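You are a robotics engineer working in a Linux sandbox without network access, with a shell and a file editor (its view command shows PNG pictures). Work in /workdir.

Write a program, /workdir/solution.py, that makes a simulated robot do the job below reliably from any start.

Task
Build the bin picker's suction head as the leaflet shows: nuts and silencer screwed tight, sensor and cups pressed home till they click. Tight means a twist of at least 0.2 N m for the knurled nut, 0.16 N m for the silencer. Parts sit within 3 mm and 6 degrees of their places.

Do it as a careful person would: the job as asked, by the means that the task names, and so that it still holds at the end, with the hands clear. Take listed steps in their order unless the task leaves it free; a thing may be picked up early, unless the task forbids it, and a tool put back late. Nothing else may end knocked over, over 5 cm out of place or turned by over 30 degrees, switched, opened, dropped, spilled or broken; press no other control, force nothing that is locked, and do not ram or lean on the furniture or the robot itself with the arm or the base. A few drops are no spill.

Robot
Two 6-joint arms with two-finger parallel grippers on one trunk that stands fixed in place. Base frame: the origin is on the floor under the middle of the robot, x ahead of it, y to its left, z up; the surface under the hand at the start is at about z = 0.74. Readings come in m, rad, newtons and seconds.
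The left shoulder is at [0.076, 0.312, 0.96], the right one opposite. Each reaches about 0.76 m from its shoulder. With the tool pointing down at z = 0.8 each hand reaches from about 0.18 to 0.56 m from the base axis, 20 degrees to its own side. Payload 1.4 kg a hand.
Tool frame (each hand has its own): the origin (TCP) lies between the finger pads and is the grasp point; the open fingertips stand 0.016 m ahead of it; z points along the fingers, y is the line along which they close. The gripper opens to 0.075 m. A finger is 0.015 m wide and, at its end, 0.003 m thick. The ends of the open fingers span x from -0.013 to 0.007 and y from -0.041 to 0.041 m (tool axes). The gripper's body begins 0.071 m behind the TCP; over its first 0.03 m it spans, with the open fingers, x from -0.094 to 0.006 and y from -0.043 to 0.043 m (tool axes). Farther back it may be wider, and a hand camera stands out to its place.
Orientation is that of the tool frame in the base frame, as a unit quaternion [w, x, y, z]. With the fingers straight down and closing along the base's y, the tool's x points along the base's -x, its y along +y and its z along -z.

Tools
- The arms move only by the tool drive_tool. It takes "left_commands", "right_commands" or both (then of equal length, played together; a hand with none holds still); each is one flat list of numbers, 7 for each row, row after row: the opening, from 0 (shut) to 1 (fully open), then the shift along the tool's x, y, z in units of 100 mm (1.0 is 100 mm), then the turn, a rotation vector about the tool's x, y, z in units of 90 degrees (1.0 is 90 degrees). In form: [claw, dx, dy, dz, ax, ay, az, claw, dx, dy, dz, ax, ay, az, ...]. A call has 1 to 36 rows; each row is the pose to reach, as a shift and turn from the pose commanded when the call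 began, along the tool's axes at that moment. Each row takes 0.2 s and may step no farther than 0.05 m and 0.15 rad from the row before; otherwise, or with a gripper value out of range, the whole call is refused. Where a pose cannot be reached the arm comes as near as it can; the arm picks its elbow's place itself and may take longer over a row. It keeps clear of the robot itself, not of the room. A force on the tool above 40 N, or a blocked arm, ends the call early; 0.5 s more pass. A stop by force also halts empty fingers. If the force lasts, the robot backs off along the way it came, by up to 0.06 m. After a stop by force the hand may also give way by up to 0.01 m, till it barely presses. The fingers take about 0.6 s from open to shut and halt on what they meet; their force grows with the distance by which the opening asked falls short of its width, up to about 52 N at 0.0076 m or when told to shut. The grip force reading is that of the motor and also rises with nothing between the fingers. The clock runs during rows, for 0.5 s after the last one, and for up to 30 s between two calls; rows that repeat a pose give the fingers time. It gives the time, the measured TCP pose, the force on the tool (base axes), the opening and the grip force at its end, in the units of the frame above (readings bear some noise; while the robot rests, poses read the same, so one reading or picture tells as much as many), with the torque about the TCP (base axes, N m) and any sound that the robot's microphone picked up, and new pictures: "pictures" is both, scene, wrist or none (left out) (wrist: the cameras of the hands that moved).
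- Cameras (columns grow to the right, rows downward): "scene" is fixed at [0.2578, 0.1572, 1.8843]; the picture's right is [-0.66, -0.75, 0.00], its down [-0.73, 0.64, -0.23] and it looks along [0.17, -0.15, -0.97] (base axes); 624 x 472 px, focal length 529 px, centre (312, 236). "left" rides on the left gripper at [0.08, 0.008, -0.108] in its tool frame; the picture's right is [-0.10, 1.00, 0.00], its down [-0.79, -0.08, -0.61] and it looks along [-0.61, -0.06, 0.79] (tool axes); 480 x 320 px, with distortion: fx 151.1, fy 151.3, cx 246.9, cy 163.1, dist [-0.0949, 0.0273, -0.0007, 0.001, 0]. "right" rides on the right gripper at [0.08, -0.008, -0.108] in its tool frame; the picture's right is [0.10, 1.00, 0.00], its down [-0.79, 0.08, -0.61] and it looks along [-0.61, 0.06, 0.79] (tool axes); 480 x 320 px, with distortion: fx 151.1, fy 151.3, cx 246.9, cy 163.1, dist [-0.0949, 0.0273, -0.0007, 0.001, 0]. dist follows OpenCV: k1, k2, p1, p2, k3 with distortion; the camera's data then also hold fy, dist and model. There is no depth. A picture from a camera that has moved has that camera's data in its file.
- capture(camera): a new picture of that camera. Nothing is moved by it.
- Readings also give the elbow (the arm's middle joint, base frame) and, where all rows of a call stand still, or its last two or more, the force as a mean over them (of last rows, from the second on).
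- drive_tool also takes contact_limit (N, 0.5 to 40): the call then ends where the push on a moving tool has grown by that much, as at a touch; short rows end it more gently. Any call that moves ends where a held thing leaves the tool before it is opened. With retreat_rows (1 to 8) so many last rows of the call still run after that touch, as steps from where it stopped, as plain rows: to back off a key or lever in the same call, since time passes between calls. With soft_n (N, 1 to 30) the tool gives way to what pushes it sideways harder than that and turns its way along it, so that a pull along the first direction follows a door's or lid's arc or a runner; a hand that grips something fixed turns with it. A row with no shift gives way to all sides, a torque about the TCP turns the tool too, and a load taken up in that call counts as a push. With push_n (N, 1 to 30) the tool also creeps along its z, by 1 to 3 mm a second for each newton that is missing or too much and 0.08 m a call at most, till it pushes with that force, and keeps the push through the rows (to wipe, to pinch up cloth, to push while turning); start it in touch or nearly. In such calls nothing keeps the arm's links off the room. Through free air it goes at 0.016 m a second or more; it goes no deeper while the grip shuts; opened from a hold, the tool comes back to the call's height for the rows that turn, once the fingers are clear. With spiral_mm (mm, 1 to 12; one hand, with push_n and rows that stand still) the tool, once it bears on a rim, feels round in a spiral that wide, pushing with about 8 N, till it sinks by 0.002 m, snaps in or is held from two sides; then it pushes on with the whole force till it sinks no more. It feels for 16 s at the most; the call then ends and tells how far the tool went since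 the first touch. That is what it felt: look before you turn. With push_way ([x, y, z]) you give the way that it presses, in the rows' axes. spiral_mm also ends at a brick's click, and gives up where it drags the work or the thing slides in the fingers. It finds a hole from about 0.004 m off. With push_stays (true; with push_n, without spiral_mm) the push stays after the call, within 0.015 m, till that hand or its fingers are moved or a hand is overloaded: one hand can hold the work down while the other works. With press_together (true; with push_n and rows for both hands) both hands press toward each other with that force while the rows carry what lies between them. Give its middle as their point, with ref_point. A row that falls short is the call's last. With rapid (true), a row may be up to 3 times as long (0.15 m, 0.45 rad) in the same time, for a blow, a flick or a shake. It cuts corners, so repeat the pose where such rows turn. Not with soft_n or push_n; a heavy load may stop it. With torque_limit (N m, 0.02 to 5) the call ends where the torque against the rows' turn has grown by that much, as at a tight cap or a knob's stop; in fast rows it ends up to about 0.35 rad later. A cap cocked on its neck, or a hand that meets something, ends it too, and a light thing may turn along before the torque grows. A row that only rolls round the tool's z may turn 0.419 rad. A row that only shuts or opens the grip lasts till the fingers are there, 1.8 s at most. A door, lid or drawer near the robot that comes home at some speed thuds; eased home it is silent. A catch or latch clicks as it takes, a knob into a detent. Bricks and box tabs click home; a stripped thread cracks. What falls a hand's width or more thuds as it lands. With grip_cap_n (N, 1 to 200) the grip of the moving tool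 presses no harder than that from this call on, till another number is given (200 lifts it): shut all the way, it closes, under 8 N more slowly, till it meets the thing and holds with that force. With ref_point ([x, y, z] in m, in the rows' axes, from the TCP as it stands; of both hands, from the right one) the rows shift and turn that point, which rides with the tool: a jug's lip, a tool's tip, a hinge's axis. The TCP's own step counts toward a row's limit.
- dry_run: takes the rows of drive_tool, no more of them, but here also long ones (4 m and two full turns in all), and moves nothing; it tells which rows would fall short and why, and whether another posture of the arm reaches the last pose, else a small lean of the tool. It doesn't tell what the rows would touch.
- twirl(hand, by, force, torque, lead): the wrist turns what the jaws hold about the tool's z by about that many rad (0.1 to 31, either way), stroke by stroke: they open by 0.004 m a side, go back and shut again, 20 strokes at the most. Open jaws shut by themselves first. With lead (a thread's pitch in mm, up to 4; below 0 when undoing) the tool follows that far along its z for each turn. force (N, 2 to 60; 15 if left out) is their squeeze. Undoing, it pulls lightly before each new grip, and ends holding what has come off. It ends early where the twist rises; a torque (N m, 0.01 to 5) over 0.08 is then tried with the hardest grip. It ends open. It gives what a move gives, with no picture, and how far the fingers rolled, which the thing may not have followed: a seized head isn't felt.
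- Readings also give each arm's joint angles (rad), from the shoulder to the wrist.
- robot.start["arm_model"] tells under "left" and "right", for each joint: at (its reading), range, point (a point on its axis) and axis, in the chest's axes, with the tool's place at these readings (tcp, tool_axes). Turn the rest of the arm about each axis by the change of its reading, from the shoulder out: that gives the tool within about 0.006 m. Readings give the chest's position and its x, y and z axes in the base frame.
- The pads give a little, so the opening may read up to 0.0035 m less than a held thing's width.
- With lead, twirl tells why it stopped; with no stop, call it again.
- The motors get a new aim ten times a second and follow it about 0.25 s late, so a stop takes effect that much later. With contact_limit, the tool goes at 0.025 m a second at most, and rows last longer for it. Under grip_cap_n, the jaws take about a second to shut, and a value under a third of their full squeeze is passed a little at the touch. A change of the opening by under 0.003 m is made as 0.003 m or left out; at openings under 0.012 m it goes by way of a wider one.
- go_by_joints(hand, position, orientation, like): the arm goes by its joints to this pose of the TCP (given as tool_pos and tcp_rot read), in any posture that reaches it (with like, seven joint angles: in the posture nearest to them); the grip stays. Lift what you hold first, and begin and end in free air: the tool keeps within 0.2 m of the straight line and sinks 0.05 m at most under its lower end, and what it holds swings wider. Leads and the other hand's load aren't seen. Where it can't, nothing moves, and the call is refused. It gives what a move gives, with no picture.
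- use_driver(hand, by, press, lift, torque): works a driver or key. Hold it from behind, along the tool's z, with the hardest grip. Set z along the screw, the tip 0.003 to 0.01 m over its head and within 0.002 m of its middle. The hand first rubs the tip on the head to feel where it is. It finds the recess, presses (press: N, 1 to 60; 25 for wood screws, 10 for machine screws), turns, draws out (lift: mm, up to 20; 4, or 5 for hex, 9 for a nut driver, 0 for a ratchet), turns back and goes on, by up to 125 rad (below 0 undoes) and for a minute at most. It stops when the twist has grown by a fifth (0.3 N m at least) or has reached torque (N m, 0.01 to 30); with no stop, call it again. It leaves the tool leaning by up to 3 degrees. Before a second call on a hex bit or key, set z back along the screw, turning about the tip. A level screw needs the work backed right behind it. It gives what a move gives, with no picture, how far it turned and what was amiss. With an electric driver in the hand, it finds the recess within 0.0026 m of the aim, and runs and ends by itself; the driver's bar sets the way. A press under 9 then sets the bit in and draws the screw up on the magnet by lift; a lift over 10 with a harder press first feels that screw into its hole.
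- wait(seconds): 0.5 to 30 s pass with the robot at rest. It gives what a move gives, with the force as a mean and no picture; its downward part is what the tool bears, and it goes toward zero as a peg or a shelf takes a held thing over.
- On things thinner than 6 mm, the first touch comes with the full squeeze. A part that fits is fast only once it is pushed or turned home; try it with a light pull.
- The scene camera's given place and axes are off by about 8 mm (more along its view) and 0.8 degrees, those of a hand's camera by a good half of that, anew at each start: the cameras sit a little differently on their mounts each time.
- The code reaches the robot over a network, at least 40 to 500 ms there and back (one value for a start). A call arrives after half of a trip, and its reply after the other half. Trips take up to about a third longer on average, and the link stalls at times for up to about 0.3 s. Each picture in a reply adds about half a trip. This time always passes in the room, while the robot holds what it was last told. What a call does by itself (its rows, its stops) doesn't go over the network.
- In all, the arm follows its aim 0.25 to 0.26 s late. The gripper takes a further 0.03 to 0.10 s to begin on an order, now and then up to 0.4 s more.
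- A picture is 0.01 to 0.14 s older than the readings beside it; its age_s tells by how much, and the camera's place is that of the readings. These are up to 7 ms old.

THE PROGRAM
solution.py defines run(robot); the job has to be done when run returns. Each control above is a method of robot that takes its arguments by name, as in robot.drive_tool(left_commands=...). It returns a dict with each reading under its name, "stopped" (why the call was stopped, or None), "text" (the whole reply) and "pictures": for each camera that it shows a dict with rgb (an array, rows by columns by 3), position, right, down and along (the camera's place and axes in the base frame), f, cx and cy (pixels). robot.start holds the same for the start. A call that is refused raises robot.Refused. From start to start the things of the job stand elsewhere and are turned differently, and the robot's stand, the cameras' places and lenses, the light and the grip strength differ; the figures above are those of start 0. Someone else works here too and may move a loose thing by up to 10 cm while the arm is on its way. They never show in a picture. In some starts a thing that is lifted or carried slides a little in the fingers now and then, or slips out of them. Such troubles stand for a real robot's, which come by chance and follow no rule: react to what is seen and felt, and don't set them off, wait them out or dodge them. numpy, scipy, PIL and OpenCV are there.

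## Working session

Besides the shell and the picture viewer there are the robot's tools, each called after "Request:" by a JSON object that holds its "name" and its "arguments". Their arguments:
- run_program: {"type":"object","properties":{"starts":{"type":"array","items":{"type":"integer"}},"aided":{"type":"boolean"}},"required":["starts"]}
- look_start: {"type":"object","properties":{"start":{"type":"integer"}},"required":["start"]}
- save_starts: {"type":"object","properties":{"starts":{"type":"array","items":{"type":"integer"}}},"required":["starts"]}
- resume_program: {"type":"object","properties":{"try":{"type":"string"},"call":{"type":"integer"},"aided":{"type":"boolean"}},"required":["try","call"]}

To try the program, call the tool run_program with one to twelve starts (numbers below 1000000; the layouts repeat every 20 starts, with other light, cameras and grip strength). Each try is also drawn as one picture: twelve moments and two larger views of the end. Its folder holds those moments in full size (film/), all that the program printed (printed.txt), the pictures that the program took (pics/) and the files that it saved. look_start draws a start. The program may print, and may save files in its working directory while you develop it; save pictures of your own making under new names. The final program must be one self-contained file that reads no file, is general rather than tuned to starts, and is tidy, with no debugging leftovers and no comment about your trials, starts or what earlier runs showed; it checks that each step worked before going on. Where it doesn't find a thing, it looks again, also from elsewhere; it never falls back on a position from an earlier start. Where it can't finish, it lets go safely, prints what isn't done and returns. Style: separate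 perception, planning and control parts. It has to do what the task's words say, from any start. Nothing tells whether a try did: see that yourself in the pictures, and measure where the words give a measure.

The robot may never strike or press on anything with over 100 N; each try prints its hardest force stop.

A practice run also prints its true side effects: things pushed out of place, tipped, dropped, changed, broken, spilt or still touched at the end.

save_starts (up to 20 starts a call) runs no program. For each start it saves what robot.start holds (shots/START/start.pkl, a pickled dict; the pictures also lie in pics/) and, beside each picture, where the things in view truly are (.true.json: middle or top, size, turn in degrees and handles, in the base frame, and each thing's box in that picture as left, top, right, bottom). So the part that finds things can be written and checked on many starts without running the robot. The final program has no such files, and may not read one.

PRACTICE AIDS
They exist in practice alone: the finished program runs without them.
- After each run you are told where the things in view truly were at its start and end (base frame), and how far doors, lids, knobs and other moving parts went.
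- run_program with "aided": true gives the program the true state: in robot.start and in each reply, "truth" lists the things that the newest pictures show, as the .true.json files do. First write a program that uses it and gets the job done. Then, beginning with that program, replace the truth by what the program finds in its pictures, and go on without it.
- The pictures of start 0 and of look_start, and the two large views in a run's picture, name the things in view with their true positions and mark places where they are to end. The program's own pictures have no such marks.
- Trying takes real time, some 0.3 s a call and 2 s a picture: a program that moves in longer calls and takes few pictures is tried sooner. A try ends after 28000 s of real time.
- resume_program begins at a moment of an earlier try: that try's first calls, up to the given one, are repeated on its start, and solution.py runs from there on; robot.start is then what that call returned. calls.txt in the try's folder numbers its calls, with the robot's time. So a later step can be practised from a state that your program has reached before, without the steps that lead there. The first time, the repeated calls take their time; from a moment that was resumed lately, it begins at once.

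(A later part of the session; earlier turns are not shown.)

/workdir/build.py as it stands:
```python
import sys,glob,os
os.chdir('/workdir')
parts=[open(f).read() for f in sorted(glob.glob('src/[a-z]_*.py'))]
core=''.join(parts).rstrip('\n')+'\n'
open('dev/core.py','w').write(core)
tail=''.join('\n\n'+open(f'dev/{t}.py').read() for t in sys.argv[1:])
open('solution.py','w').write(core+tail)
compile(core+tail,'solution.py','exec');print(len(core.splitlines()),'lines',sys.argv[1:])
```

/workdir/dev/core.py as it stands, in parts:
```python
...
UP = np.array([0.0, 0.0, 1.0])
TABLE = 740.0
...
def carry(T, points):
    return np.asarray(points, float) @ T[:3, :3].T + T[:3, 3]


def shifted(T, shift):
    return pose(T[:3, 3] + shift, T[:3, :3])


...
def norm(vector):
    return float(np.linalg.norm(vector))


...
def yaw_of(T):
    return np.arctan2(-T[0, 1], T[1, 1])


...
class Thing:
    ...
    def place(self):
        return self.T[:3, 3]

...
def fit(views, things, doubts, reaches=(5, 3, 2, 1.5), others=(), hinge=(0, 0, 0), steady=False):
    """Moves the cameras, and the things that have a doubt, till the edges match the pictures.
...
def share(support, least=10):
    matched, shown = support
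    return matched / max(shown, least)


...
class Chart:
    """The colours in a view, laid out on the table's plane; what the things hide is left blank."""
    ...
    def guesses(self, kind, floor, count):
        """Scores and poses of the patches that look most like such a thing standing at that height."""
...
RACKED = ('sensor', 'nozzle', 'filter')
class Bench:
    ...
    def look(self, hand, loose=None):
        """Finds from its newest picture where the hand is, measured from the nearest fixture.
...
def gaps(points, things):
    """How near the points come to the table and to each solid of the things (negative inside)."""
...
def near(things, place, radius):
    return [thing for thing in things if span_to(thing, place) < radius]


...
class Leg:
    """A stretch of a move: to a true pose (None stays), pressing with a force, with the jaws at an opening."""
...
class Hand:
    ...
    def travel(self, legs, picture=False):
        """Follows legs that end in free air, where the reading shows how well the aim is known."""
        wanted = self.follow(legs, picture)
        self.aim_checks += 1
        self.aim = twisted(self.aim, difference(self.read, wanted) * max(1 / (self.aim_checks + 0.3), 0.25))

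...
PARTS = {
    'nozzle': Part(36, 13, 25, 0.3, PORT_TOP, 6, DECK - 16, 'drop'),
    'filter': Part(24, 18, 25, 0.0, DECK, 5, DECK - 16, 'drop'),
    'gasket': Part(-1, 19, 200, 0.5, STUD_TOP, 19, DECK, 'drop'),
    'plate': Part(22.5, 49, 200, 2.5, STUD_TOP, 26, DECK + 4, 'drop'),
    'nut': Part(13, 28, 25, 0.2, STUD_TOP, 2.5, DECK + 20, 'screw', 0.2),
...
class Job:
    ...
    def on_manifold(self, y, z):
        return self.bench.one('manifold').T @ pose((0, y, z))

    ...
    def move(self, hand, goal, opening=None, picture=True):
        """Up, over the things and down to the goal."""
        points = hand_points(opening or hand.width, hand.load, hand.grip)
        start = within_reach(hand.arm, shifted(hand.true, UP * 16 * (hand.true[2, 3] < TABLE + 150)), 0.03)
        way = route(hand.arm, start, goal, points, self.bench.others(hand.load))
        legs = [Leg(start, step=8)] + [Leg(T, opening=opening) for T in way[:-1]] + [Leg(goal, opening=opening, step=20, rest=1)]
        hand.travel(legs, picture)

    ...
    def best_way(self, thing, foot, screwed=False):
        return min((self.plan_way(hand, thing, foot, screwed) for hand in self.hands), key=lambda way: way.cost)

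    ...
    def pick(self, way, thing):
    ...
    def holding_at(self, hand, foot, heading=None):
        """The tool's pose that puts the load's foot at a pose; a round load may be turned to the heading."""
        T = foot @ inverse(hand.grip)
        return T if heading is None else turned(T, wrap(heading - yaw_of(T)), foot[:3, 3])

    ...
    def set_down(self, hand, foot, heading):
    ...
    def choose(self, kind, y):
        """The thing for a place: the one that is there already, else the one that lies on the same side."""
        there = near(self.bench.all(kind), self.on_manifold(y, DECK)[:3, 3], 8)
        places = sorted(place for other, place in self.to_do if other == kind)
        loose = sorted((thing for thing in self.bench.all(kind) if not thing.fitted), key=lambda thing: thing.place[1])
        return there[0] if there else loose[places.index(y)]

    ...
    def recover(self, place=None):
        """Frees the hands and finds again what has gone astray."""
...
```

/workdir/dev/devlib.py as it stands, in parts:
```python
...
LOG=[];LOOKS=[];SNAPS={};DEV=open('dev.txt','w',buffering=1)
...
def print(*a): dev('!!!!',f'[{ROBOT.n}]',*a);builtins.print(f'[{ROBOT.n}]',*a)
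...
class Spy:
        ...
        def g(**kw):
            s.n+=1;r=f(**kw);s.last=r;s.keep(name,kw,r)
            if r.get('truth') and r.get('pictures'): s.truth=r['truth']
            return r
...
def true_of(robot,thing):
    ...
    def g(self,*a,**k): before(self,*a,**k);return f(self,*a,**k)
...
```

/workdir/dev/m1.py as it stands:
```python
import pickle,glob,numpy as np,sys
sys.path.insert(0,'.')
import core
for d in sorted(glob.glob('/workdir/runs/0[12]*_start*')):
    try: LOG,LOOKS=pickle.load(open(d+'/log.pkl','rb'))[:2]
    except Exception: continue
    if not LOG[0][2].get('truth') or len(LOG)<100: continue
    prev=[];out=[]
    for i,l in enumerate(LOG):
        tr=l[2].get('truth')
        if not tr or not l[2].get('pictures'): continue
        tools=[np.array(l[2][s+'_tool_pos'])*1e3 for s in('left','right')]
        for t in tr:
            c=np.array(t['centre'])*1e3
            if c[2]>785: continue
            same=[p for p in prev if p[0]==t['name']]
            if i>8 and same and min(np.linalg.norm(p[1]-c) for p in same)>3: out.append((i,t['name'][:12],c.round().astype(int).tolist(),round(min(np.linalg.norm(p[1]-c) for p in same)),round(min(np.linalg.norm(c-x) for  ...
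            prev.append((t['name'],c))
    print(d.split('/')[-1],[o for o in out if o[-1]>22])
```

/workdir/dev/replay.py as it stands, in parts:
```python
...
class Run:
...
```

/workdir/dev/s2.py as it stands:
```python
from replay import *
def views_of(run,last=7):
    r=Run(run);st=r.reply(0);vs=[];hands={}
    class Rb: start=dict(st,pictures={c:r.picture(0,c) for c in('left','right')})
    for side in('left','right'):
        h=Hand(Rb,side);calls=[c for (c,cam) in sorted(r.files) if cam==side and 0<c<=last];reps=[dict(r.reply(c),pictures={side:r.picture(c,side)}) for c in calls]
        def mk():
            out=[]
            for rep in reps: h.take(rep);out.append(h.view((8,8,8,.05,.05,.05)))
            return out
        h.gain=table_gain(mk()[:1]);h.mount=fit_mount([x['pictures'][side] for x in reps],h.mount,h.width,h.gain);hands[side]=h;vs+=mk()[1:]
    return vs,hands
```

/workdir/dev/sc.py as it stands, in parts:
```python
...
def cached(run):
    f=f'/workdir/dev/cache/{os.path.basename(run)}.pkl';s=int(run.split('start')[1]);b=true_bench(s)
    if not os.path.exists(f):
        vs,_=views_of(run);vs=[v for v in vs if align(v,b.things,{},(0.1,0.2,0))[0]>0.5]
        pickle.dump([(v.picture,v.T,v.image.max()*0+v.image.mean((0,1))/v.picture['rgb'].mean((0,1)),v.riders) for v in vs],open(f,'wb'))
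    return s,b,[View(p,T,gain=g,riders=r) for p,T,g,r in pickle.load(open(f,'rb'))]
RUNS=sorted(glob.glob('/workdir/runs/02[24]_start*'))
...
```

```bash
cd /workdir/dev && cat g1.py; for r in 018 019 022 024; do python3 g1.py $r; done 2>&1 | cut -c1-220 | head -70
```

```text
import sys,glob,re,numpy as np
np.set_printoptions(suppress=True,linewidth=220,formatter={"float":lambda x:f"{x:.1f}"},legacy="1.25")
vec=lambda s:np.array(s.split(),float)
stats={}
for d in sorted(sum((glob.glob(f'/workdir/runs/{r}_start*') for r in sys.argv[1:]),[])):
    L=open(d+'/dev.txt').read().splitlines();kind=None;state=0
    for i,l in enumerate(L):
        if l.startswith('---- pick'): kind=l[10:].split(' [')[0];state=0
        m=re.match(r'\[(\d+)\] . pick q.*TRUE=\[.*?\] (\d+)/.*e-t=\[(.*?)\]',l)
        if m: state=1;e0=vec(m[3]);t0=int(m[2]);continue
        m=re.match(r'\[(\d+)\] . (move|settle|enter) q.*TRUE=\[.*?\] (\d+)/.*e-t=\[(.*?)\]',l)
        if m and state and i+1<len(L) and 'load q' in L[i+1]:
            n=re.match(r'\s+load q=(\S+) moved=\[(.*?)\] \[(.*?)\].*e-t=\[(.*?)\]',L[i+1]);e=vec(m[4]);mv=vec(n[2])
            if state==1:
                stats.setdefault(kind,[]).append(np.r_[e-e0,int(m[3]),float(n[1]),vec(n[4])])
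                if abs(e-e0).max()>2.4 or int(m[3])>2: print(d[-11:],m[1],kind,'jump',e-e0,'tilt',t0,m[3],'q',n[1],'moved',mv,vec(n[3]),'->',vec(n[4]))
            if np.linalg.norm(mv)>2.2 or abs(vec(n[3])).max()>2: print('   ',d[-11:],m[1],kind,'refit',e,'tilt',m[3],'q',n[1],'moved',mv,vec(n[3]),'->',vec(n[4]))
            state=2
for k,v in stats.items():
    v=np.array(v);print(k,len(v),'jump',v[:,:3].mean(0),v[:,:3].std(0),'q',f'{v[:,4].mean():.2f} {v[:,4].min():.2f}','after',v[:,5:].mean(0),v[:,5:].std(0))
/018_start1 51 gasket jump [-0.3 2.7 0.8] tilt 0 1 q 0.95 moved [0.1 -0.1 -0.3] [0.0 1.2 0.2] -> [-0.9 0.1 0.2]
/018_start1 61 plate jump [-3.4 -2.5 0.0] tilt 0 0 q 0.71 moved [-0.1 -0.2 0.2] [-0.1 -0.4 0.2] -> [-3.6 -2.4 0.3]
/018_start1 131 plate jump [-0.1 -3.1 -11.8] tilt 0 3 q 0.77 moved [-0.0 0.2 0.1] [0.4 -0.1 -0.0] -> [-6.1 -3.6 -11.6]
/018_start1 206 plate jump [-2.2 -2.8 -10.7] tilt 0 3 q 0.73 moved [0.1 0.4 0.1] [0.7 -0.2 0.0] -> [-6.6 -3.0 -10.6]
/018_start3 35 filter jump [1.4 2.9 -0.1] tilt 1 1 q 0.61 moved [-0.1 0.1 -0.0] [-0.0 0.0 -0.0] -> [1.3 0.7 0.0]
/018_start3 58 gasket jump [-1.0 3.3 -0.7] tilt 0 1 q 0.88 moved [-0.4 -0.0 0.2] [0.1 0.9 0.4] -> [-1.3 -0.3 -0.3]
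nozzle 2 jump [0.9 1.4 0.2] [0.2 0.8 0.2] q 0.74 0.70 after [0.8 -0.2 -0.2] [0.6 0.1 0.4]
filter 8 jump [1.1 1.1 -0.2] [0.5 0.8 0.4] q 0.70 0.61 after [0.4 -0.0 0.2] [0.7 0.4 0.4]
gasket 2 jump [-0.7 3.0 0.1] [0.3 0.3 0.8] q 0.92 0.88 after [-1.1 -0.1 -0.0] [0.2 0.2 0.2]
plate 4 jump [-1.7 -2.3 -5.8] [1.2 0.9 5.5] q 0.73 0.71 after [-4.5 -2.4 -5.6] [2.0 1.2 5.5]
nut 2 jump [0.9 -0.1 0.0] [0.2 1.4 0.0] q 0.69 0.67 after [-1.3 -0.9 -0.1] [1.4 0.5 0.4]
silencer 1 jump [0.6 1.9 0.8] [0.0 0.0 0.0] q 0.86 0.86 after [0.5 0.1 -0.1] [0.0 0.0 0.0]
sensor 1 jump [1.8 0.7 -0.8] [0.0 0.0 0.0] q 0.58 0.58 after [0.7 0.5 -0.2] [0.0 0.0 0.0]
small cup 2 jump [1.1 -1.5 -0.2] [0.1 0.5 0.1] q 0.51 0.48 after [0.6 -0.9 0.8] [0.1 0.5 0.4]
large cup 2 jump [1.4 -1.0 -0.7] [0.1 0.1 0.7] q 0.73 0.64 after [0.4 -0.6 -0.8] [0.0 0.0 0.1]
    /019_start1 36 filter refit [-0.4 0.3 0.2] tilt 0 q 0.81 moved [3.7 2.4 -1.4] [-0.2 0.3 0.0] -> [3.4 2.7 -1.2]
/019_start1 62 filter jump [2.5 1.5 -0.2] tilt 0 0 q 0.76 moved [0.1 -0.0 0.3] [0.0 -0.0 -0.0] -> [1.9 0.5 0.4]
/019_start1 71 gasket jump [0.3 2.5 -0.4] tilt 0 0 q 0.87 moved [-0.6 -0.1 0.2] [-0.3 0.9 -0.1] -> [-0.8 0.4 -0.1]
019_start16 19 nozzle jump [-1.3 -2.5 3.8] tilt 1 0 q 0.92 moved [0.0 0.1 -3.0] [-0.0 -0.0 -0.0] -> [-1.4 -0.3 1.0]
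    019_start16 19 nozzle refit [-1.4 -0.4 4.0] tilt 0 q 0.92 moved [0.0 0.1 -3.0] [-0.0 -0.0 -0.0] -> [-1.4 -0.3 1.0]
019_start16 222 silencer jump [-1.0 -1.0 6.6] tilt 0 2 q 0.75 moved [-0.1 -0.0 -5.8] [0.0 -0.0 0.0] -> [-1.2 -1.0 0.8]
    019_start16 222 silencer refit [-1.1 -0.9 6.6] tilt 2 q 0.75 moved [-0.1 -0.0 -5.8] [0.0 -0.0 0.0] -> [-1.2 -1.0 0.8]
019_start16 293 small cup jump [-1.0 -2.7 -0.3] tilt 2 1 q 0.50 moved [0.0 0.0 0.2] [0.0 0.0 0.0] -> [-1.1 -1.1 0.2]
/019_start2 30 filter jump [0.2 2.8 -0.1] tilt 0 1 q 0.59 moved [-0.0 0.0 0.2] [-0.0 0.0 -0.0] -> [0.7 0.5 0.4]
/019_start2 47 filter jump [0.0 3.3 -0.4] tilt 0 1 q 0.69 moved [-0.0 0.1 -0.1] [-0.0 0.0 -0.0] -> [1.6 1.2 -0.2]
/019_start2 54 gasket jump [-1.4 3.8 -0.1] tilt 0 0 q 0.93 moved [0.0 -0.0 0.3] [-0.2 1.3 0.5] -> [-0.8 0.5 0.4]
/019_start4 249 small cup jump [0.4 0.8 0.0] tilt 3 3 q 0.54 moved [-0.1 -0.1 1.7] [-0.0 -0.0 -0.0] -> [-0.0 0.0 1.4]
/019_start4 279 large cup jump [1.3 -3.3 0.6] tilt 0 0 q 0.91 moved [-0.0 -0.0 -0.2] [0.0 0.0 0.0] -> [0.9 -1.7 0.0]
    /019_start6 43 filter refit [0.0 -0.4 -1.1] tilt 1 q 0.82 moved [2.7 2.5 -0.2] [0.9 -0.1 -0.0] -> [2.6 1.8 -1.3]
    /019_start6 58 filter refit [0.4 -0.1 -0.6] tilt 0 q 0.77 moved [2.1 1.8 -0.1] [0.3 0.1 -0.0] -> [2.5 1.6 -0.7]
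/019_start7 78 nut jump [0.0 -0.4 1.3] tilt 0 5 q 0.60 moved [-0.0 0.0 -0.3] [0.0 0.1 -0.0] -> [0.1 -0.3 0.2]
/019_start7 136 nut jump [-0.7 -0.7 2.6] tilt 0 1 q 0.70 moved [-0.0 0.0 -0.6] [-0.0 0.0 0.0] -> [-2.0 -1.2 0.6]
nozzle 9 jump [0.0 0.6 0.7] [0.9 1.3 1.2] q 0.80 0.65 after [-0.6 0.2 0.1] [0.7 0.5 0.4]
filter 32 jump [0.6 0.7 -0.2] [0.8 0.9 0.7] q 0.68 0.58 after [0.4 0.1 0.2] [1.1 0.8 0.7]
gasket 8 jump [-0.1 1.9 -0.3] [0.6 0.9 0.7] q 0.90 0.84 after [-0.7 -0.1 0.1] [0.3 0.6 0.3]
plate 8 jump [-0.2 -0.7 -0.1] [0.4 0.7 0.5] q 0.68 0.61 after [-0.8 -0.1 0.1] [0.8 0.4 0.5]
nut 11 jump [-0.2 -0.2 1.0] [0.7 0.8 0.8] q 0.68 0.58 after [-0.8 -0.7 0.4] [0.7 0.5 0.4]
silencer 4 jump [-0.4 0.5 1.7] [0.9 0.9 2.9] q 0.80 0.69 after [-0.6 -0.4 0.2] [0.7 0.4 0.4]
sensor 3 jump [1.1 -0.3 0.0] [0.2 0.2 0.3] q 0.51 0.27 after [0.3 -0.5 -0.1] [0.5 0.6 0.2]
small cup 5 jump [-0.1 -0.9 0.1] [0.5 1.1 0.4] q 0.58 0.50 after [-0.4 -0.4 0.7] [0.4 0.4 0.6]
large cup 3 jump [0.7 -1.8 0.0] [0.5 1.5 0.6] q 0.91 0.87 after [0.4 -0.8 -0.6] [0.4 0.8 0.8]
/022_start0 82 nut jump [0.3 -1.3 4.2] tilt 0 2 q 0.66 moved [-0.0 0.0 -3.2] [-0.0 -0.0 0.0] -> [-0.0 -1.0 0.5]
    /022_start0 82 nut refit [-0.0 -1.0 3.7] tilt 2 q 0.66 moved [-0.0 0.0 -3.2] [-0.0 -0.0 0.0] -> [-0.0 -1.0 0.5]
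    /022_start1 23 filter refit [0.1 -0.8 0.1] tilt 1 q 0.83 moved [4.2 -1.5 -1.0] [0.3 0.2 0.0] -> [4.4 -2.3 -0.9]
    /022_start1 55 filter refit [0.4 0.3 0.1] tilt 1 q 0.77 moved [2.5 1.9 -0.8] [0.1 0.2 -0.0] -> [3.0 2.2 -0.7]
022_start10 312 large cup jump [0.1 -2.7 -0.9] tilt 1 1 q 0.87 moved [0.1 0.0 0.0] [-0.0 -0.0 -0.0] -> [0.5 -1.7 -1.9]
    022_start11 33 filter refit [0.3 0.4 0.9] tilt 0 q 0.87 moved [-3.8 -2.5 -0.9] [-5.4 7.9 -0.0] -> [-1.7 -0.8 -0.2]
022_start11 61 gasket jump [0.3 2.5 -0.9] tilt 0 0 q 0.74 moved [-0.6 -0.0 0.4] [-0.1 0.9 0.6] -> [-0.7 -0.2 -0.2]
    022_start11 258 small cup refit [-0.6 -0.8 0.0] tilt 1 q 0.58 moved [2.2 -0.1 -0.8] [-0.6 -3.2 0.1] -> [0.7 -0.8 -0.8]
    022_start12 24 filter refit [0.3 -0.9 0.2] tilt 0 q 0.68 moved [-1.2 0.2 1.8] [-2.2 -5.1 -0.0] -> [-2.0 -0.1 1.9]
    022_start12 25 filter refit [-1.7 0.4 2.0] tilt 6 q 0.78 moved [0.7 -0.8 -2.0] [1.7 5.7 0.2] -> [0.2 -0.8 -0.0]
022_start12 65 gasket jump [0.6 2.7 -0.5] tilt 0 1 q 0.96 moved [-0.1 0.1 0.4] [-0.0 0.7 0.1] -> [-0.0 -0.3 0.2]
022_start13 59 gasket jump [0.5 2.5 0.2] tilt 0 1 q 0.94 moved [0.2 -0.0 0.0] [-0.1 0.9 0.0] -> [-0.4 -0.0 0.4]
    /022_start2 40 filter refit [-0.8 -0.7 0.8] tilt 0 q 0.77 moved [2.5 1.7 -1.2] [-1.7 2.4 0.0] -> [2.2 1.4 -0.4]
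/022_start2 61 gasket jump [-1.2 3.2 -0.5] tilt 0 1 q 0.90 moved [0.1 -0.1 0.4] [0.2 1.1 0.7] -> [-1.2 0.1 0.3]
    /022_start2 290 large cup refit [1.5 -1.0 -1.6] tilt 1 q 0.78 moved [2.0 -2.4 -1.8] [-2.8 -2.3 -0.0] -> [2.8 -2.6 -3.4]
/022_start6 52 filter jump [2.5 0.8 -0.6] tilt 0 0 q 0.70 moved [-0.0 0.1 0.1] [-0.0 0.0 0.0] -> [1.7 0.7 -0.2]
/022_start9 32 filter jump [1.2 0.7 -1.5] tilt 2 3 q 0.58 moved [0.1 -0.0 1.3] [-0.0 0.0 0.0] -> [-0.2 -0.4 0.1]
    /022_start9 262 small cup refit [-0.8 0.2 0.9] tilt 0 q 0.76 moved [5.5 -3.2 -3.4] [-4.4 -7.8 -0.0] -> [2.4 -1.7 -2.7]
nozzle 10 jump [0.3 0.5 0.2] [0.7 0.8 0.7] q 0.80 0.65 after [-0.1 -0.2 0.2] [0.7 0.5 0.5]
filter 40 jump [0.5 0.5 -0.3] [0.7 0.7 0.6] q 0.68 0.52 after [0.4 -0.1 0.2] [1.0 0.7 0.5]
gasket 10 jump [-0.0 2.1 0.1] [0.5 0.8 0.5] q 0.90 0.74 after [-0.6 -0.1 0.2] [0.4 0.3 0.2]
plate 10 jump [-1.0 -0.1 -0.1] [0.6 0.4 0.6] q 0.69 0.65 after [-1.3 0.4 -0.0] [0.6 0.4 0.4]
nut 14 jump [0.1 -0.2 1.0] [0.7 0.9 1.1] q 0.69 0.57 after [-0.6 -0.3 0.3] [0.6 0.4 0.4]
silencer 4 jump [-0.3 0.6 0.3] [0.6 0.7 0.4] q 0.96 0.92 after [0.1 -0.3 -0.2] [0.6 0.2 0.3]
sensor 4 jump [0.8 0.1 -0.4] [0.8 0.6 0.5] q 0.42 0.35 after [0.0 -0.2 -0.2] [0.4 0.3 0.3]
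small cup 7 jump [0.5 -0.7 0.1] [0.8 0.4 0.4] q 0.61 0.52 after [0.4 -0.5 0.3] [0.5 0.2 0.6]
large cup 7 jump [0.8 -0.7 -0.6] [0.7 1.2 0.6] q 0.84 0.55 after [0.8 -0.9 -1.0] [1.0 1.0 1.2]
/024_start0 171 nut jump [0.4 0.1 2.7] tilt 0 1 q 0.56 moved [-0.0 0.0 -1.9] [-0.0 0.1 0.0] -> [-0.4 -0.4 -0.2]
/024_start0 337 small cup jump [-0.1 -2.6 0.9] tilt 3 3 q 0.65 moved [0.1 0.1 0.7] [-0.0 -0.0 -0.0] -> [-1.7 -0.9 1.0]
```

```bash
cd /workdir && (cd dev; python3 g1.py 024 | cut -c1-200 | head -24); grep "####" runs/024_start8/dev.txt | sed -n 8,11p; cat > dev/x15.py <<'E'
RESUME=('024_start8',168)
def exp(robot):
    job=Job(robot);kind,y=job.to_do[0];thing=job.choose(kind,y);part=PARTS[kind];seat=job.on_manifold(y,part.seat)
    for squeeze,pinch in [(25,13),(25,13),(50,13),(12,13),(25,11),(50,11),(25,13)]:
        part.squeeze,part.pinch=squeeze,pinch
        try:
            way=job.best_way(thing,seat,True);hand=way.hand;job.pick(way,thing);rest=thing.T;h=yaw_of(hand.true);o=[]
            e=lambda:(lambda r:r[1]-r[0])(true_of(robot,thing))
            for k in range(3):
                job.move(hand,job.holding_at(hand,shifted(job.on_manifold(y,part.mouth),UP*20) if k!=1 else shifted(rest,UP*30),way.heading if k!=1 else h));job.bench.look(hand);o.append((e().round(1).tolist(),true_of(robot,thing)[2]['tilt'],round(hand.width,1)))
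            builtins.print(squeeze,pinch,o)
            job.set_down(hand,rest,h)
        except Trouble as t:
            builtins.print(squeeze,pinch,t,o);job.recover();thing=job.choose(kind,y)
E
python3 build.py devlib x15
```

```text
/024_start0 171 nut jump [0.4 0.1 2.7] tilt 0 1 q 0.56 moved [-0.0 0.0 -1.9] [-0.0 0.1 0.0] -> [-0.4 -0.4 -0.2]
/024_start0 337 small cup jump [-0.1 -2.6 0.9] tilt 3 3 q 0.65 moved [0.1 0.1 0.7] [-0.0 -0.0 -0.0] -> [-1.7 -0.9 1.0]
/024_start0 359 large cup jump [-0.3 -2.5 -0.3] tilt 0 0 q 0.81 moved [0.0 -0.0 0.8] [-0.0 -0.0 -0.0] -> [-0.2 -1.8 0.2]
    /024_start1 25 filter refit [0.6 -0.2 -3.1] tilt 0 q 0.62 moved [0.0 -0.0 2.8] [0.0 0.0 -0.0] -> [0.6 -0.2 -0.4]
/024_start1 58 gasket jump [0.5 2.7 -0.7] tilt 0 1 q 0.80 moved [-0.0 0.0 0.3] [-0.0 0.7 -0.2] -> [-0.1 -0.3 -0.2]
024_start12 372 large cup jump [0.6 -2.7 0.2] tilt 1 1 q 0.96 moved [0.1 0.0 0.5] [0.0 0.0 0.0] -> [0.2 -1.6 0.9]
024_start14 40 filter jump [-0.1 3.0 0.4] tilt 0 1 q 0.68 moved [0.0 0.0 0.0] [-0.0 0.0 0.0] -> [-0.1 0.5 0.5]
024_start14 48 filter jump [0.7 2.8 1.1] tilt 0 0 q 0.78 moved [0.0 0.0 -0.1] [-0.0 0.0 -0.0] -> [0.6 0.3 1.1]
024_start14 59 filter jump [1.2 2.8 -1.1] tilt 0 1 q 0.77 moved [-0.0 0.0 -0.3] [-0.0 0.0 -0.0] -> [1.4 1.0 -1.1]
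024_start14 66 gasket jump [-1.0 3.2 -0.1] tilt 0 1 q 0.86 moved [0.1 -0.3 0.1] [-0.1 1.0 0.3] -> [-0.7 -0.6 0.0]
    024_start16 74 plate refit [-2.6 -0.3 0.0] tilt 1 q 0.63 moved [0.8 0.3 0.5] [0.7 -0.4 -2.4] -> [-2.0 -0.2 0.5]
    024_start17 14 nozzle refit [-0.6 -0.1 -0.4] tilt 1 q 0.71 moved [0.0 -0.0 3.2] [-0.0 -0.0 0.0] -> [-0.6 -0.1 2.8]
    024_start17 15 nozzle refit [-0.1 0.1 2.2] tilt 0 q 0.77 moved [0.0 -0.0 -3.2] [-0.0 -0.0 -0.0] -> [-0.1 0.0 -1.0]
024_start17 361 small cup jump [1.7 -2.7 -0.7] tilt 2 1 q 0.88 moved [-0.0 -0.0 -0.5] [0.0 0.0 -0.0] -> [2.2 -2.4 -1.6]
nozzle 11 jump [0.5 0.3 -0.1] [1.0 0.9 0.4] q 0.76 0.65 after [-0.2 -0.2 -0.1] [0.9 0.2 0.8]
filter 40 jump [0.7 0.7 -0.3] [0.6 0.9 0.6] q 0.69 0.53 after [0.2 -0.2 0.1] [0.7 0.6 0.4]
gasket 10 jump [0.3 1.8 -0.4] [0.6 0.9 0.5] q 0.91 0.80 after [-0.3 -0.5 0.0] [0.4 0.4 0.2]
plate 10 jump [-1.0 -0.1 -0.1] [0.7 0.4 0.5] q 0.70 0.63 after [-1.2 -0.2 0.1] [0.5 0.3 0.4]
nut 20 jump [0.3 0.0 0.7] [0.7 0.8 0.9] q 0.67 0.52 after [-0.4 -0.5 0.0] [0.7 0.6 0.5]
silencer 11 jump [-0.5 0.6 0.5] [0.9 0.9 0.9] q 0.90 0.78 after [-0.2 -0.1 0.2] [0.7 0.4 0.5]
sensor 10 jump [0.9 0.1 -0.3] [0.5 0.8 0.4] q 0.46 0.31 after [-0.1 -0.2 0.2] [0.5 0.5 0.5]
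small cup 20 jump [0.6 -1.1 0.1] [0.7 1.0 0.8] q 0.90 0.65 after [0.3 -1.0 -0.1] [1.1 0.8 1.0]
large cup 20 jump [0.3 -1.1 0.1] [0.7 0.8 0.8] q 0.92 0.58 after [0.0 -0.9 -0.0] [0.8 0.8 0.6]
######## fit ('nut', 104) call 80 t=228 cpu=32 real=302
######## fit ('nut', -104) call 168 t=497 cpu=38 real=585
######## recover (None,) call 173 t=515 cpu=39 real=601
######## fit ('nut', -104) call 175 t=524 cpu=40 real=609
1543 lines ['devlib', 'x15']
```

Request:
{"name": "resume_program", "arguments": {"try": "024_start8", "call": 168, "aided": true}}

```text
start 8: the program ran to its end; ended at 648 s after 36 calls; force stops 0; side effects: none; picture: runs/026_start8/film.png
truly, at the start (base frame, m): filter cartridge middle [0.476, -0.18, 0.757], turned -90.0 degrees; filter cartridge middle [0.476, -0.264, 0.757], turned -90.0 degrees; filter cartridge middle [0.476, -0.306, 0.757], turned -90.0 degrees; filter cartridge middle [0.476, -0.39, 0.757], turned -90.0 degrees; ejector nozzle middle [0.476, -0.222, 0.764], turned -90.0 degrees; gasket middle [0.585, -0.306, 0.756], turned -90.0 degrees; cup plate middle [0.581, 0.405, 0.769], turned -90.0 degrees; knurled nut middle [0.395, 0.089, 0.748], turned -62.0 degrees; knurled nut middle [0.477, 0.095, 0.748], turned -121.0 degrees; silencer middle [0.419, -0.017, 0.758], turned -109.0 degrees; proximity sensor middle [0.476, -0.348, 0.766], turned -90.0 degrees; large suction cup middle [0.476, 0.478, 0.763], turned -90.0 degrees; small suction cup middle [0.476, 0.416, 0.763], turned -90.0 degrees; small suction cup middle [0.476, 0.292, 0.763], turned -90.0 degrees; large suction cup middle [0.476, 0.354, 0.763], turned -90.0 degrees
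truly, at the end (base frame, m): ejector nozzle middle [0.566, 0.209, 0.808], turned -59.0 degrees; gasket middle [0.565, 0.049, 0.806], turned -90.0 degrees; cup plate middle [0.565, 0.051, 0.823], turned -90.0 degrees; knurled nut middle [0.447, -0.012, 0.754], turned -147.0 degrees; knurled nut middle [0.566, 0.154, 0.832], turned -136.0 degrees; silencer middle [0.419, -0.03, 0.758], turned -127.0 degrees; proximity sensor middle [0.476, -0.348, 0.766], turned -90.0 degrees; large suction cup middle [0.476, 0.478, 0.763], turned -90.0 degrees; small suction cup middle [0.476, 0.416, 0.763], turned -90.0 degrees; small suction cup middle [0.476, 0.292, 0.763], turned -90.0 degrees; large suction cup middle [0.476, 0.354, 0.763], turned -90.0 degrees; pencil middle [0.801, -0.41, 0.744], turned -70.0 degrees
25 13 the right arm was stopped: stopped in row 8 (right hand): the held thing left the tool; the commanded pose is now the measured one []
25 13 the nut is not where it was []
50 13 the nut is not where it was []
Traceback (most recent call last):
  File "solution.py", line 1669, in exp
    way=job.best_way(thing,seat,True);hand=way.hand;job.pick(way,thing);rest=thing.T;h=yaw_of(hand.true);o=[]
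                                                    ~~~~~~~~^^^^^^^^^^^
  File "solution.py", line 1651, in g
    def g(self,*a,**k): before(self,*a,**k);return f(self,*a,**k)
                                                   ~^^^^^^^^^^^^^
  File "solution.py", line 1300, in pick
    self.approach(way, thing)
    ~~~~~~~~~~~~~^^^^^^^^^^^^
  File "solution.py", line 1295, in approach
    self.lose(thing, 'is not where it was')
    ~~~~~~~~~^^^^^^^^^^^^^^^^^^^^^^^^^^^^^^
  File "solution.py", line 1239, in lose
    raise Lost(f'the {thing.kind} {why}', thing.place)
core.Lost: the nut is not where it was

During handling of the above exception, another exception occurred:

Traceback (most recent call last):
  File "solution.py", line 1639, in run
    try: globals().get('exp',_run)(robot)
         ~~~~~~~~~~~~~~~~~~~~~~~~~^^^^^^^
  File "solution.py", line 1676, in exp
    builtins.print(squeeze,pinch,t,o);job.recover();thing=job.choose(kind,y)
                                      ~~~~~~~~~~~^^
  File "solution.py", line 1651, in g
    def g(self,*a,**k): before(self,*a,**k);return f(self,*a,**k)
                                                   ~^^^^^^^^^^^^^
  File "solution.py", line 1516, in recover
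    self.search(place)
    ~~~~~~~~~~~^^^^^^^
  File "solution.py", line 1235, in search
    raise Trouble(f"the {' and the '.join(self.bench.missing())} cannot be found")
core.Trouble: the nut cannot be found
```

```bash
cd /workdir && cat > dev/x15.py <<'E'
RESUME=('024_start8',168)
def exp(robot):
    job=Job(robot);kind,y=job.to_do[0];thing=job.choose(kind,y);part=PARTS[kind];seat=job.on_manifold(y,part.seat)
    part.squeeze,part.pinch=25,13
    way=job.best_way(thing,seat,True);hand=way.hand;job.pick(way,thing);rest=thing.T;h=yaw_of(hand.true);o=[]
    e=lambda:(lambda r:(r[0].round(1),r[1]-r[0],r[2]['tilt']))(true_of(robot,thing))
    builtins.print(e(),hand.width,robot.last['right_finger_force'])
    for k in range(9):
        hand.travel([Leg(shifted(hand.true,UP*(6 if k<5 else 15)),step=6,rest=1)],True);job.bench.look(hand)
        builtins.print(robot.last['time_s'],e(),hand.width,robot.last['right_finger_force'])
E
python3 build.py devlib x15
```

```text
1543 lines ['devlib', 'x15']
```

Request:
{"name": "resume_program", "arguments": {"try": "024_start8", "call": 168, "aided": true}}

```text
start 8: the program ran to its end; ended at 526 s after 13 calls; force stops 0; side effects: sh nut1 is still touched; picture: runs/027_start8/film.png
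truly, at the start (base frame, m): filter cartridge middle [0.476, -0.18, 0.757], turned -90.0 degrees; filter cartridge middle [0.476, -0.264, 0.757], turned -90.0 degrees; filter cartridge middle [0.476, -0.306, 0.757], turned -90.0 degrees; filter cartridge middle [0.476, -0.39, 0.757], turned -90.0 degrees; ejector nozzle middle [0.476, -0.222, 0.764], turned -90.0 degrees; gasket middle [0.585, -0.306, 0.756], turned -90.0 degrees; cup plate middle [0.581, 0.405, 0.769], turned -90.0 degrees; knurled nut middle [0.395, 0.089, 0.748], turned -62.0 degrees; knurled nut middle [0.477, 0.095, 0.748], turned -121.0 degrees; silencer middle [0.419, -0.017, 0.758], turned -109.0 degrees; proximity sensor middle [0.476, -0.348, 0.766], turned -90.0 degrees; large suction cup middle [0.476, 0.478, 0.763], turned -90.0 degrees; small suction cup middle [0.476, 0.416, 0.763], turned -90.0 degrees; small suction cup middle [0.476, 0.292, 0.763], turned -90.0 degrees; large suction cup middle [0.476, 0.354, 0.763], turned -90.0 degrees
truly, at the end (base frame, m): ejector nozzle middle [0.566, 0.209, 0.808], turned -59.0 degrees; gasket middle [0.565, 0.049, 0.806], turned -90.0 degrees; cup plate middle [0.565, 0.051, 0.823], turned -90.0 degrees; knurled nut middle [0.397, 0.091, 0.838], turned -61.0 degrees; knurled nut middle [0.566, 0.154, 0.832], turned -136.0 degrees; silencer middle [0.419, -0.017, 0.758], turned -109.0 degrees; proximity sensor middle [0.476, -0.348, 0.766], turned -90.0 degrees; large suction cup middle [0.476, 0.478, 0.763], turned -90.0 degrees; small suction cup middle [0.476, 0.416, 0.763], turned -90.0 degrees; small suction cup middle [0.476, 0.292, 0.763], turned -90.0 degrees; large suction cup middle [0.476, 0.354, 0.763], turned -90.0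 degrees; leaflet middle [0.789, -0.034, 0.873], turned -87.0 degrees
(array([396.0, 89.0, 748.0]), array([-1.2, -0.1, -0.4]), 0) 26.3 21.9
513.9 (array([395.0, 89.0, 753.0]), array([-0.2, -0.3, -0.1]), 0) 26.3 21.8
515.0 (array([396.0, 89.0, 761.0]), array([-0.5, -0.2, -1.1]), 1) 26.3 21.3
516.4 (array([396.0, 90.0, 766.0]), array([-1.1, -2.1, -0.2]), 0) 26.3 21.5
517.8 (array([396.0, 89.0, 772.0]), array([-1.6, -1.2, -0.9]), 0) 26.3 21.3
519.5 (array([396.0, 89.0, 778.0]), array([-1.2, -2.0, -0.5]), 0) 26.3 21.6
521.1 (array([396.0, 89.0, 793.0]), array([-1.5, -1.5, -0.7]), 0) 26.3 22.0
522.7 (array([396.0, 90.0, 809.0]), array([-1.9, -2.2, -1.0]), 0) 26.3 21.5
524.3 (array([397.0, 90.0, 823.0]), array([-2.1, -2.1, -0.7]), 0) 26.3 21.6
525.8 (array([397.0, 91.0, 838.0]), array([-1.7, -2.9, -0.4]), 0) 26.3 22.1
```

```bash
cd /workdir && cat > dev/x15.py <<'E'
RESUME=('024_start8',168)
def exp(robot):
    job=Job(robot);kind,y=job.to_do[0];thing=job.choose(kind,y);part=PARTS[kind];seat=job.on_manifold(y,part.seat)
    part.squeeze,part.pinch=200,13
    way=job.best_way(thing,seat,True);hand=way.hand;job.pick(way,thing);rest=thing.T;h=yaw_of(hand.true);o=[]
    e=lambda:(lambda r:(r[0].round(1),r[1]-r[0],r[2]['tilt']))(true_of(robot,thing))
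    builtins.print(e(),hand.width,robot.last['right_finger_force'])
    for k in range(5):
        job.move(hand,job.holding_at(hand,shifted(job.on_manifold(y,part.mouth),UP*20) if k%2==0 else shifted(rest,UP*30),way.heading if k%2==0 else h));job.bench.look(hand)
        builtins.print(robot.last['time_s'],e(),hand.width,robot.last['right_finger_force'])
E
python3 build.py devlib x15; cd dev; python3 - <<'E'
from replay import *
r=Run('024_start8');n,kw,rep,t=r.LOG[173];print(np.round(np.array(kw['right_commands']).reshape(-1,7)*[75,100,100,100,90,90,90]));print(rep['text'][:900])
print(r.LOG[172][2]['right_tool_pos'],r.LOG[172][2]['time_s'])
E
```

```text
1543 lines ['devlib', 'x15']
[[0.0 -5.0 -0.0 -4.0 0.0 -0.0 0.0]
 [0.0 -10.0 -0.0 -8.0 0.0 -1.0 0.0]
 [0.0 -16.0 -0.0 -12.0 0.0 -1.0 0.0]
 [0.0 -21.0 -1.0 -16.0 0.0 -1.0 0.0]
 [0.0 -43.0 -2.0 -43.0 0.0 -1.0 0.0]
 [0.0 -66.0 -3.0 -70.0 0.0 -1.0 -0.0]
 [0.0 -88.0 -4.0 -97.0 0.0 -1.0 -0.0]
 [0.0 -85.0 -41.0 -92.0 3.0 -1.0 3.0]
 [0.0 -82.0 -78.0 -88.0 5.0 -0.0 6.0]
 [0.0 -82.0 -115.0 -86.0 8.0 -0.0 9.0]
 [0.0 -81.0 -152.0 -85.0 10.0 0.0 12.0]
 [0.0 -81.0 -188.0 -83.0 13.0 0.0 15.0]
 [0.0 -81.0 -225.0 -81.0 16.0 0.0 17.0]
 [0.0 -74.0 -222.0 -74.0 15.0 0.0 17.0]
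 [0.0 -74.0 -222.0 -74.0 15.0 0.0 17.0]]
time_s: 515.2
left_tool_pos: [0.3381, 0.4263, 0.9524]
left_tcp_rot: [0.151, -0.061, 0.986, 0.026]
left_wrist_force: [-0.5, 0.8, -0.5]
left_moment: [-0.01, 0.02, 0.02]
left_width: 0.0357
left_finger_force: 0.1
left_joint angles: [-0.415, 0.014, 0.0, 1.915, 0.913, 1.517, -0.283]
left_elbow: [0.0818, 0.3089, 1.224]
right_tool_pos: [0.419, 0.0653, 0.8805]
right_tcp_rot: [0.33, -0.367, 0.862, 0.119]
right_wrist_force: [0.4, 0.7, 0.5]
right_moment: [0.02, 0.0, 0.0]
right_width: 0.0
right_finger_force: 25.1
right_joint angles: [0.808, 0.536, 0.0, 1.67, 0.22, 1.611, -0.012]
right_elbow: [0.1669, -0.1882, 1.1869]
right joints allow a turn about the tool's z of: [2.094, -2.094]
chest position: [0.0002, -0.0002, 0.9601]
chest axes: [[1.0, 0.0, 0.0], [0.0, 1.0, 0.0], [0.0, 0.0, 1.0]]
stopped in row 8 (right hand): the held thing left the tool; the commanded pose is now the measured one
[0.3939, 0.0832, 0.7588] 512.2
```

Request:
{"name": "resume_program", "arguments": {"try": "024_start8", "call": 168, "aided": true}}

```text
start 8: the program ran to its end; ended at 532 s after 10 calls; force stops 0; side effects: sh nut1 is still touched; picture: runs/028_start8/film.png
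truly, at the start (base frame, m): filter cartridge middle [0.476, -0.18, 0.757], turned -90.0 degrees; filter cartridge middle [0.476, -0.264, 0.757], turned -90.0 degrees; filter cartridge middle [0.476, -0.306, 0.757], turned -90.0 degrees; filter cartridge middle [0.476, -0.39, 0.757], turned -90.0 degrees; ejector nozzle middle [0.476, -0.222, 0.764], turned -90.0 degrees; gasket middle [0.585, -0.306, 0.756], turned -90.0 degrees; cup plate middle [0.581, 0.405, 0.769], turned -90.0 degrees; knurled nut middle [0.395, 0.089, 0.748], turned -62.0 degrees; knurled nut middle [0.477, 0.095, 0.748], turned -121.0 degrees; silencer middle [0.419, -0.017, 0.758], turned -109.0 degrees; proximity sensor middle [0.476, -0.348, 0.766], turned -90.0 degrees; large suction cup middle [0.476, 0.478, 0.763], turned -90.0 degrees; small suction cup middle [0.476, 0.416, 0.763], turned -90.0 degrees; small suction cup middle [0.476, 0.292, 0.763], turned -90.0 degrees; large suction cup middle [0.476, 0.354, 0.763], turned -90.0 degrees
truly, at the end (base frame, m): ejector nozzle middle [0.566, 0.209, 0.808], turned -59.0 degrees; gasket middle [0.565, 0.049, 0.806], turned -90.0 degrees; cup plate middle [0.565, 0.051, 0.823], turned -90.0 degrees; knurled nut middle [0.567, -0.055, 0.86], turned -85.0 degrees; knurled nut middle [0.566, 0.154, 0.832], turned -136.0 degrees; silencer middle [0.419, -0.017, 0.758], turned -109.0 degrees; proximity sensor middle [0.476, -0.348, 0.766], turned -90.0 degrees; large suction cup middle [0.476, 0.478, 0.763], turned -90.0 degrees; small suction cup middle [0.476, 0.416, 0.763], turned -90.0 degrees; small suction cup middle [0.476, 0.292, 0.763], turned -90.0 degrees; large suction cup middle [0.476, 0.354, 0.763], turned -90.0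 degrees; leaflet middle [0.789, -0.034, 0.873], turned -87.0 degrees; pencil middle [0.801, -0.41, 0.744], turned -70.0 degrees
(array([395.0, 89.0, 748.0]), array([-0.4, -0.0, -0.4]), 0) 25.9 55.5
516.4 (array([566.0, -57.0, 863.0]), array([0.2, -0.4, 0.2]), 1) 25.9 54.9
520.8 (array([392.0, 87.0, 774.0]), array([0.6, 0.4, -0.3]), 1) 25.9 55.3
524.3 (array([564.0, -53.0, 859.0]), array([0.4, -0.4, 0.6]), 0) 25.9 54.5
528.7 (array([393.0, 88.0, 777.0]), array([0.5, 0.1, -0.1]), 0) 25.9 55.3
532.3 (array([567.0, -55.0, 860.0]), array([0.5, -0.1, 0.4]), 0) 25.9 55.2
```

```bash
cd /workdir/dev && sed -i 's/if i>8 and same/if 0<i<=9 and same/; s/len(LOG)<100/len(LOG)<8/' m1.py && python3 m1.py | grep -v '\[\]$'; cat > s7.py <<'E'
from sc import *
import collections
R=collections.defaultdict(list)
for run in RUNS[int(sys.argv[1])::2]:
    s,b,vs=cached(run);allth=b.things
    charts=[Chart(v,[t for t in allth if t.kind in ('manifold','gasket','plate')]) for v in vs]
    for kind in RACKED:
        b.things=allth
        gs=sorted([g for c in charts for g in c.guesses(kind,TABLE,5)],key=lambda g:-g[0]);tried=[]
        for sc,T in gs:
            th=Thing(kind,T)
            if gaps(carry(T,[(0,0,2),(0,0,th.height)]),near(b.things,th.place,60)).min()<0.5 or any(norm(th.place-q)<5 for q in tried): continue
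            tried.append(th.place)
            sup=fit(vs,[th],{th:(6,6,0,0,0,0)},(4,2.5,1.5),near(b.things,th.place,200),steady=True)
            R[kind].append((s,sc,share(sup[th],35),*th.place[:2]))
for k,v in R.items():
    f=np.array(v);f=f[np.argsort(-f[:,1]-f[:,2])];print(k,len(f),[tuple(x.round(2).tolist()) for x in f[:5]])
E
export OMP_NUM_THREADS=1 OPENBLAS_NUM_THREADS=1; python3 s7.py 0 > o1 & python3 s7.py 1 > o2; wait; cat o1 o2
```

```text
sensor 69 [(12.0, 0.67, 0.18, 461.56, 251.06), (2.0, 0.66, 0.17, 465.75, 263.83), (8.0, 0.64, 0.19, 469.33, 266.06), (8.0, 0.63, 0.19, 469.19, 264.51), (8.0, 0.68, 0.14, 461.1, 251.75)]
nozzle 55 [(10.0, 0.58, 0.42, 620.96, 386.98), (10.0, 0.8, 0.18, 466.48, 255.73), (0.0, 0.78, 0.18, 465.73, 259.47), (17.0, 0.75, 0.16, 464.38, 254.83), (8.0, 0.76, 0.15, 461.06, 253.98)]
filter 126 [(14.0, 0.97, 0.28, 716.19, -209.39), (2.0, 0.93, 0.29, 715.35, -206.59), (2.0, 0.96, 0.25, 715.94, -224.6), (14.0, 0.88, 0.26, 697.09, -76.73), (0.0, 0.74, 0.38, 537.26, -29.29)]
sensor 71 [(16.0, 0.68, 0.2, 512.21, 216.57), (1.0, 0.7, 0.16, 463.91, 262.19), (6.0, 0.68, 0.17, 464.89, 264.44), (13.0, 0.71, 0.14, 465.03, 262.24), (1.0, 0.7, 0.15, 460.83, 246.67)]
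nozzle 50 [(1.0, 0.77, 0.2, 466.94, 262.85), (1.0, 0.78, 0.14, 462.56, 252.31), (13.0, 0.79, 0.12, 465.75, 255.51), (6.0, 0.79, 0.12, 466.28, 255.34), (16.0, 0.7, 0.2, 514.11, 212.02)]
filter 119 [(1.0, 0.8, 0.33, 539.23, -30.46), (1.0, 0.75, 0.35, 538.77, -30.59), (6.0, 0.75, 0.3, 396.9, -593.49), (6.0, 0.67, 0.36, 500.7, -631.44), (1.0, 0.77, 0.24, 543.31, 139.28)]Traceback (most recent call last):
  File "/workdir/dev/m1.py", line 12, in <module>
    tools=[np.array(l[2][s+'_tool_pos'])*1e3 for s in('left','right')]
                    ~~~~^^^^^^^^^^^^^^^
KeyError: 'left_tool_pos'
```

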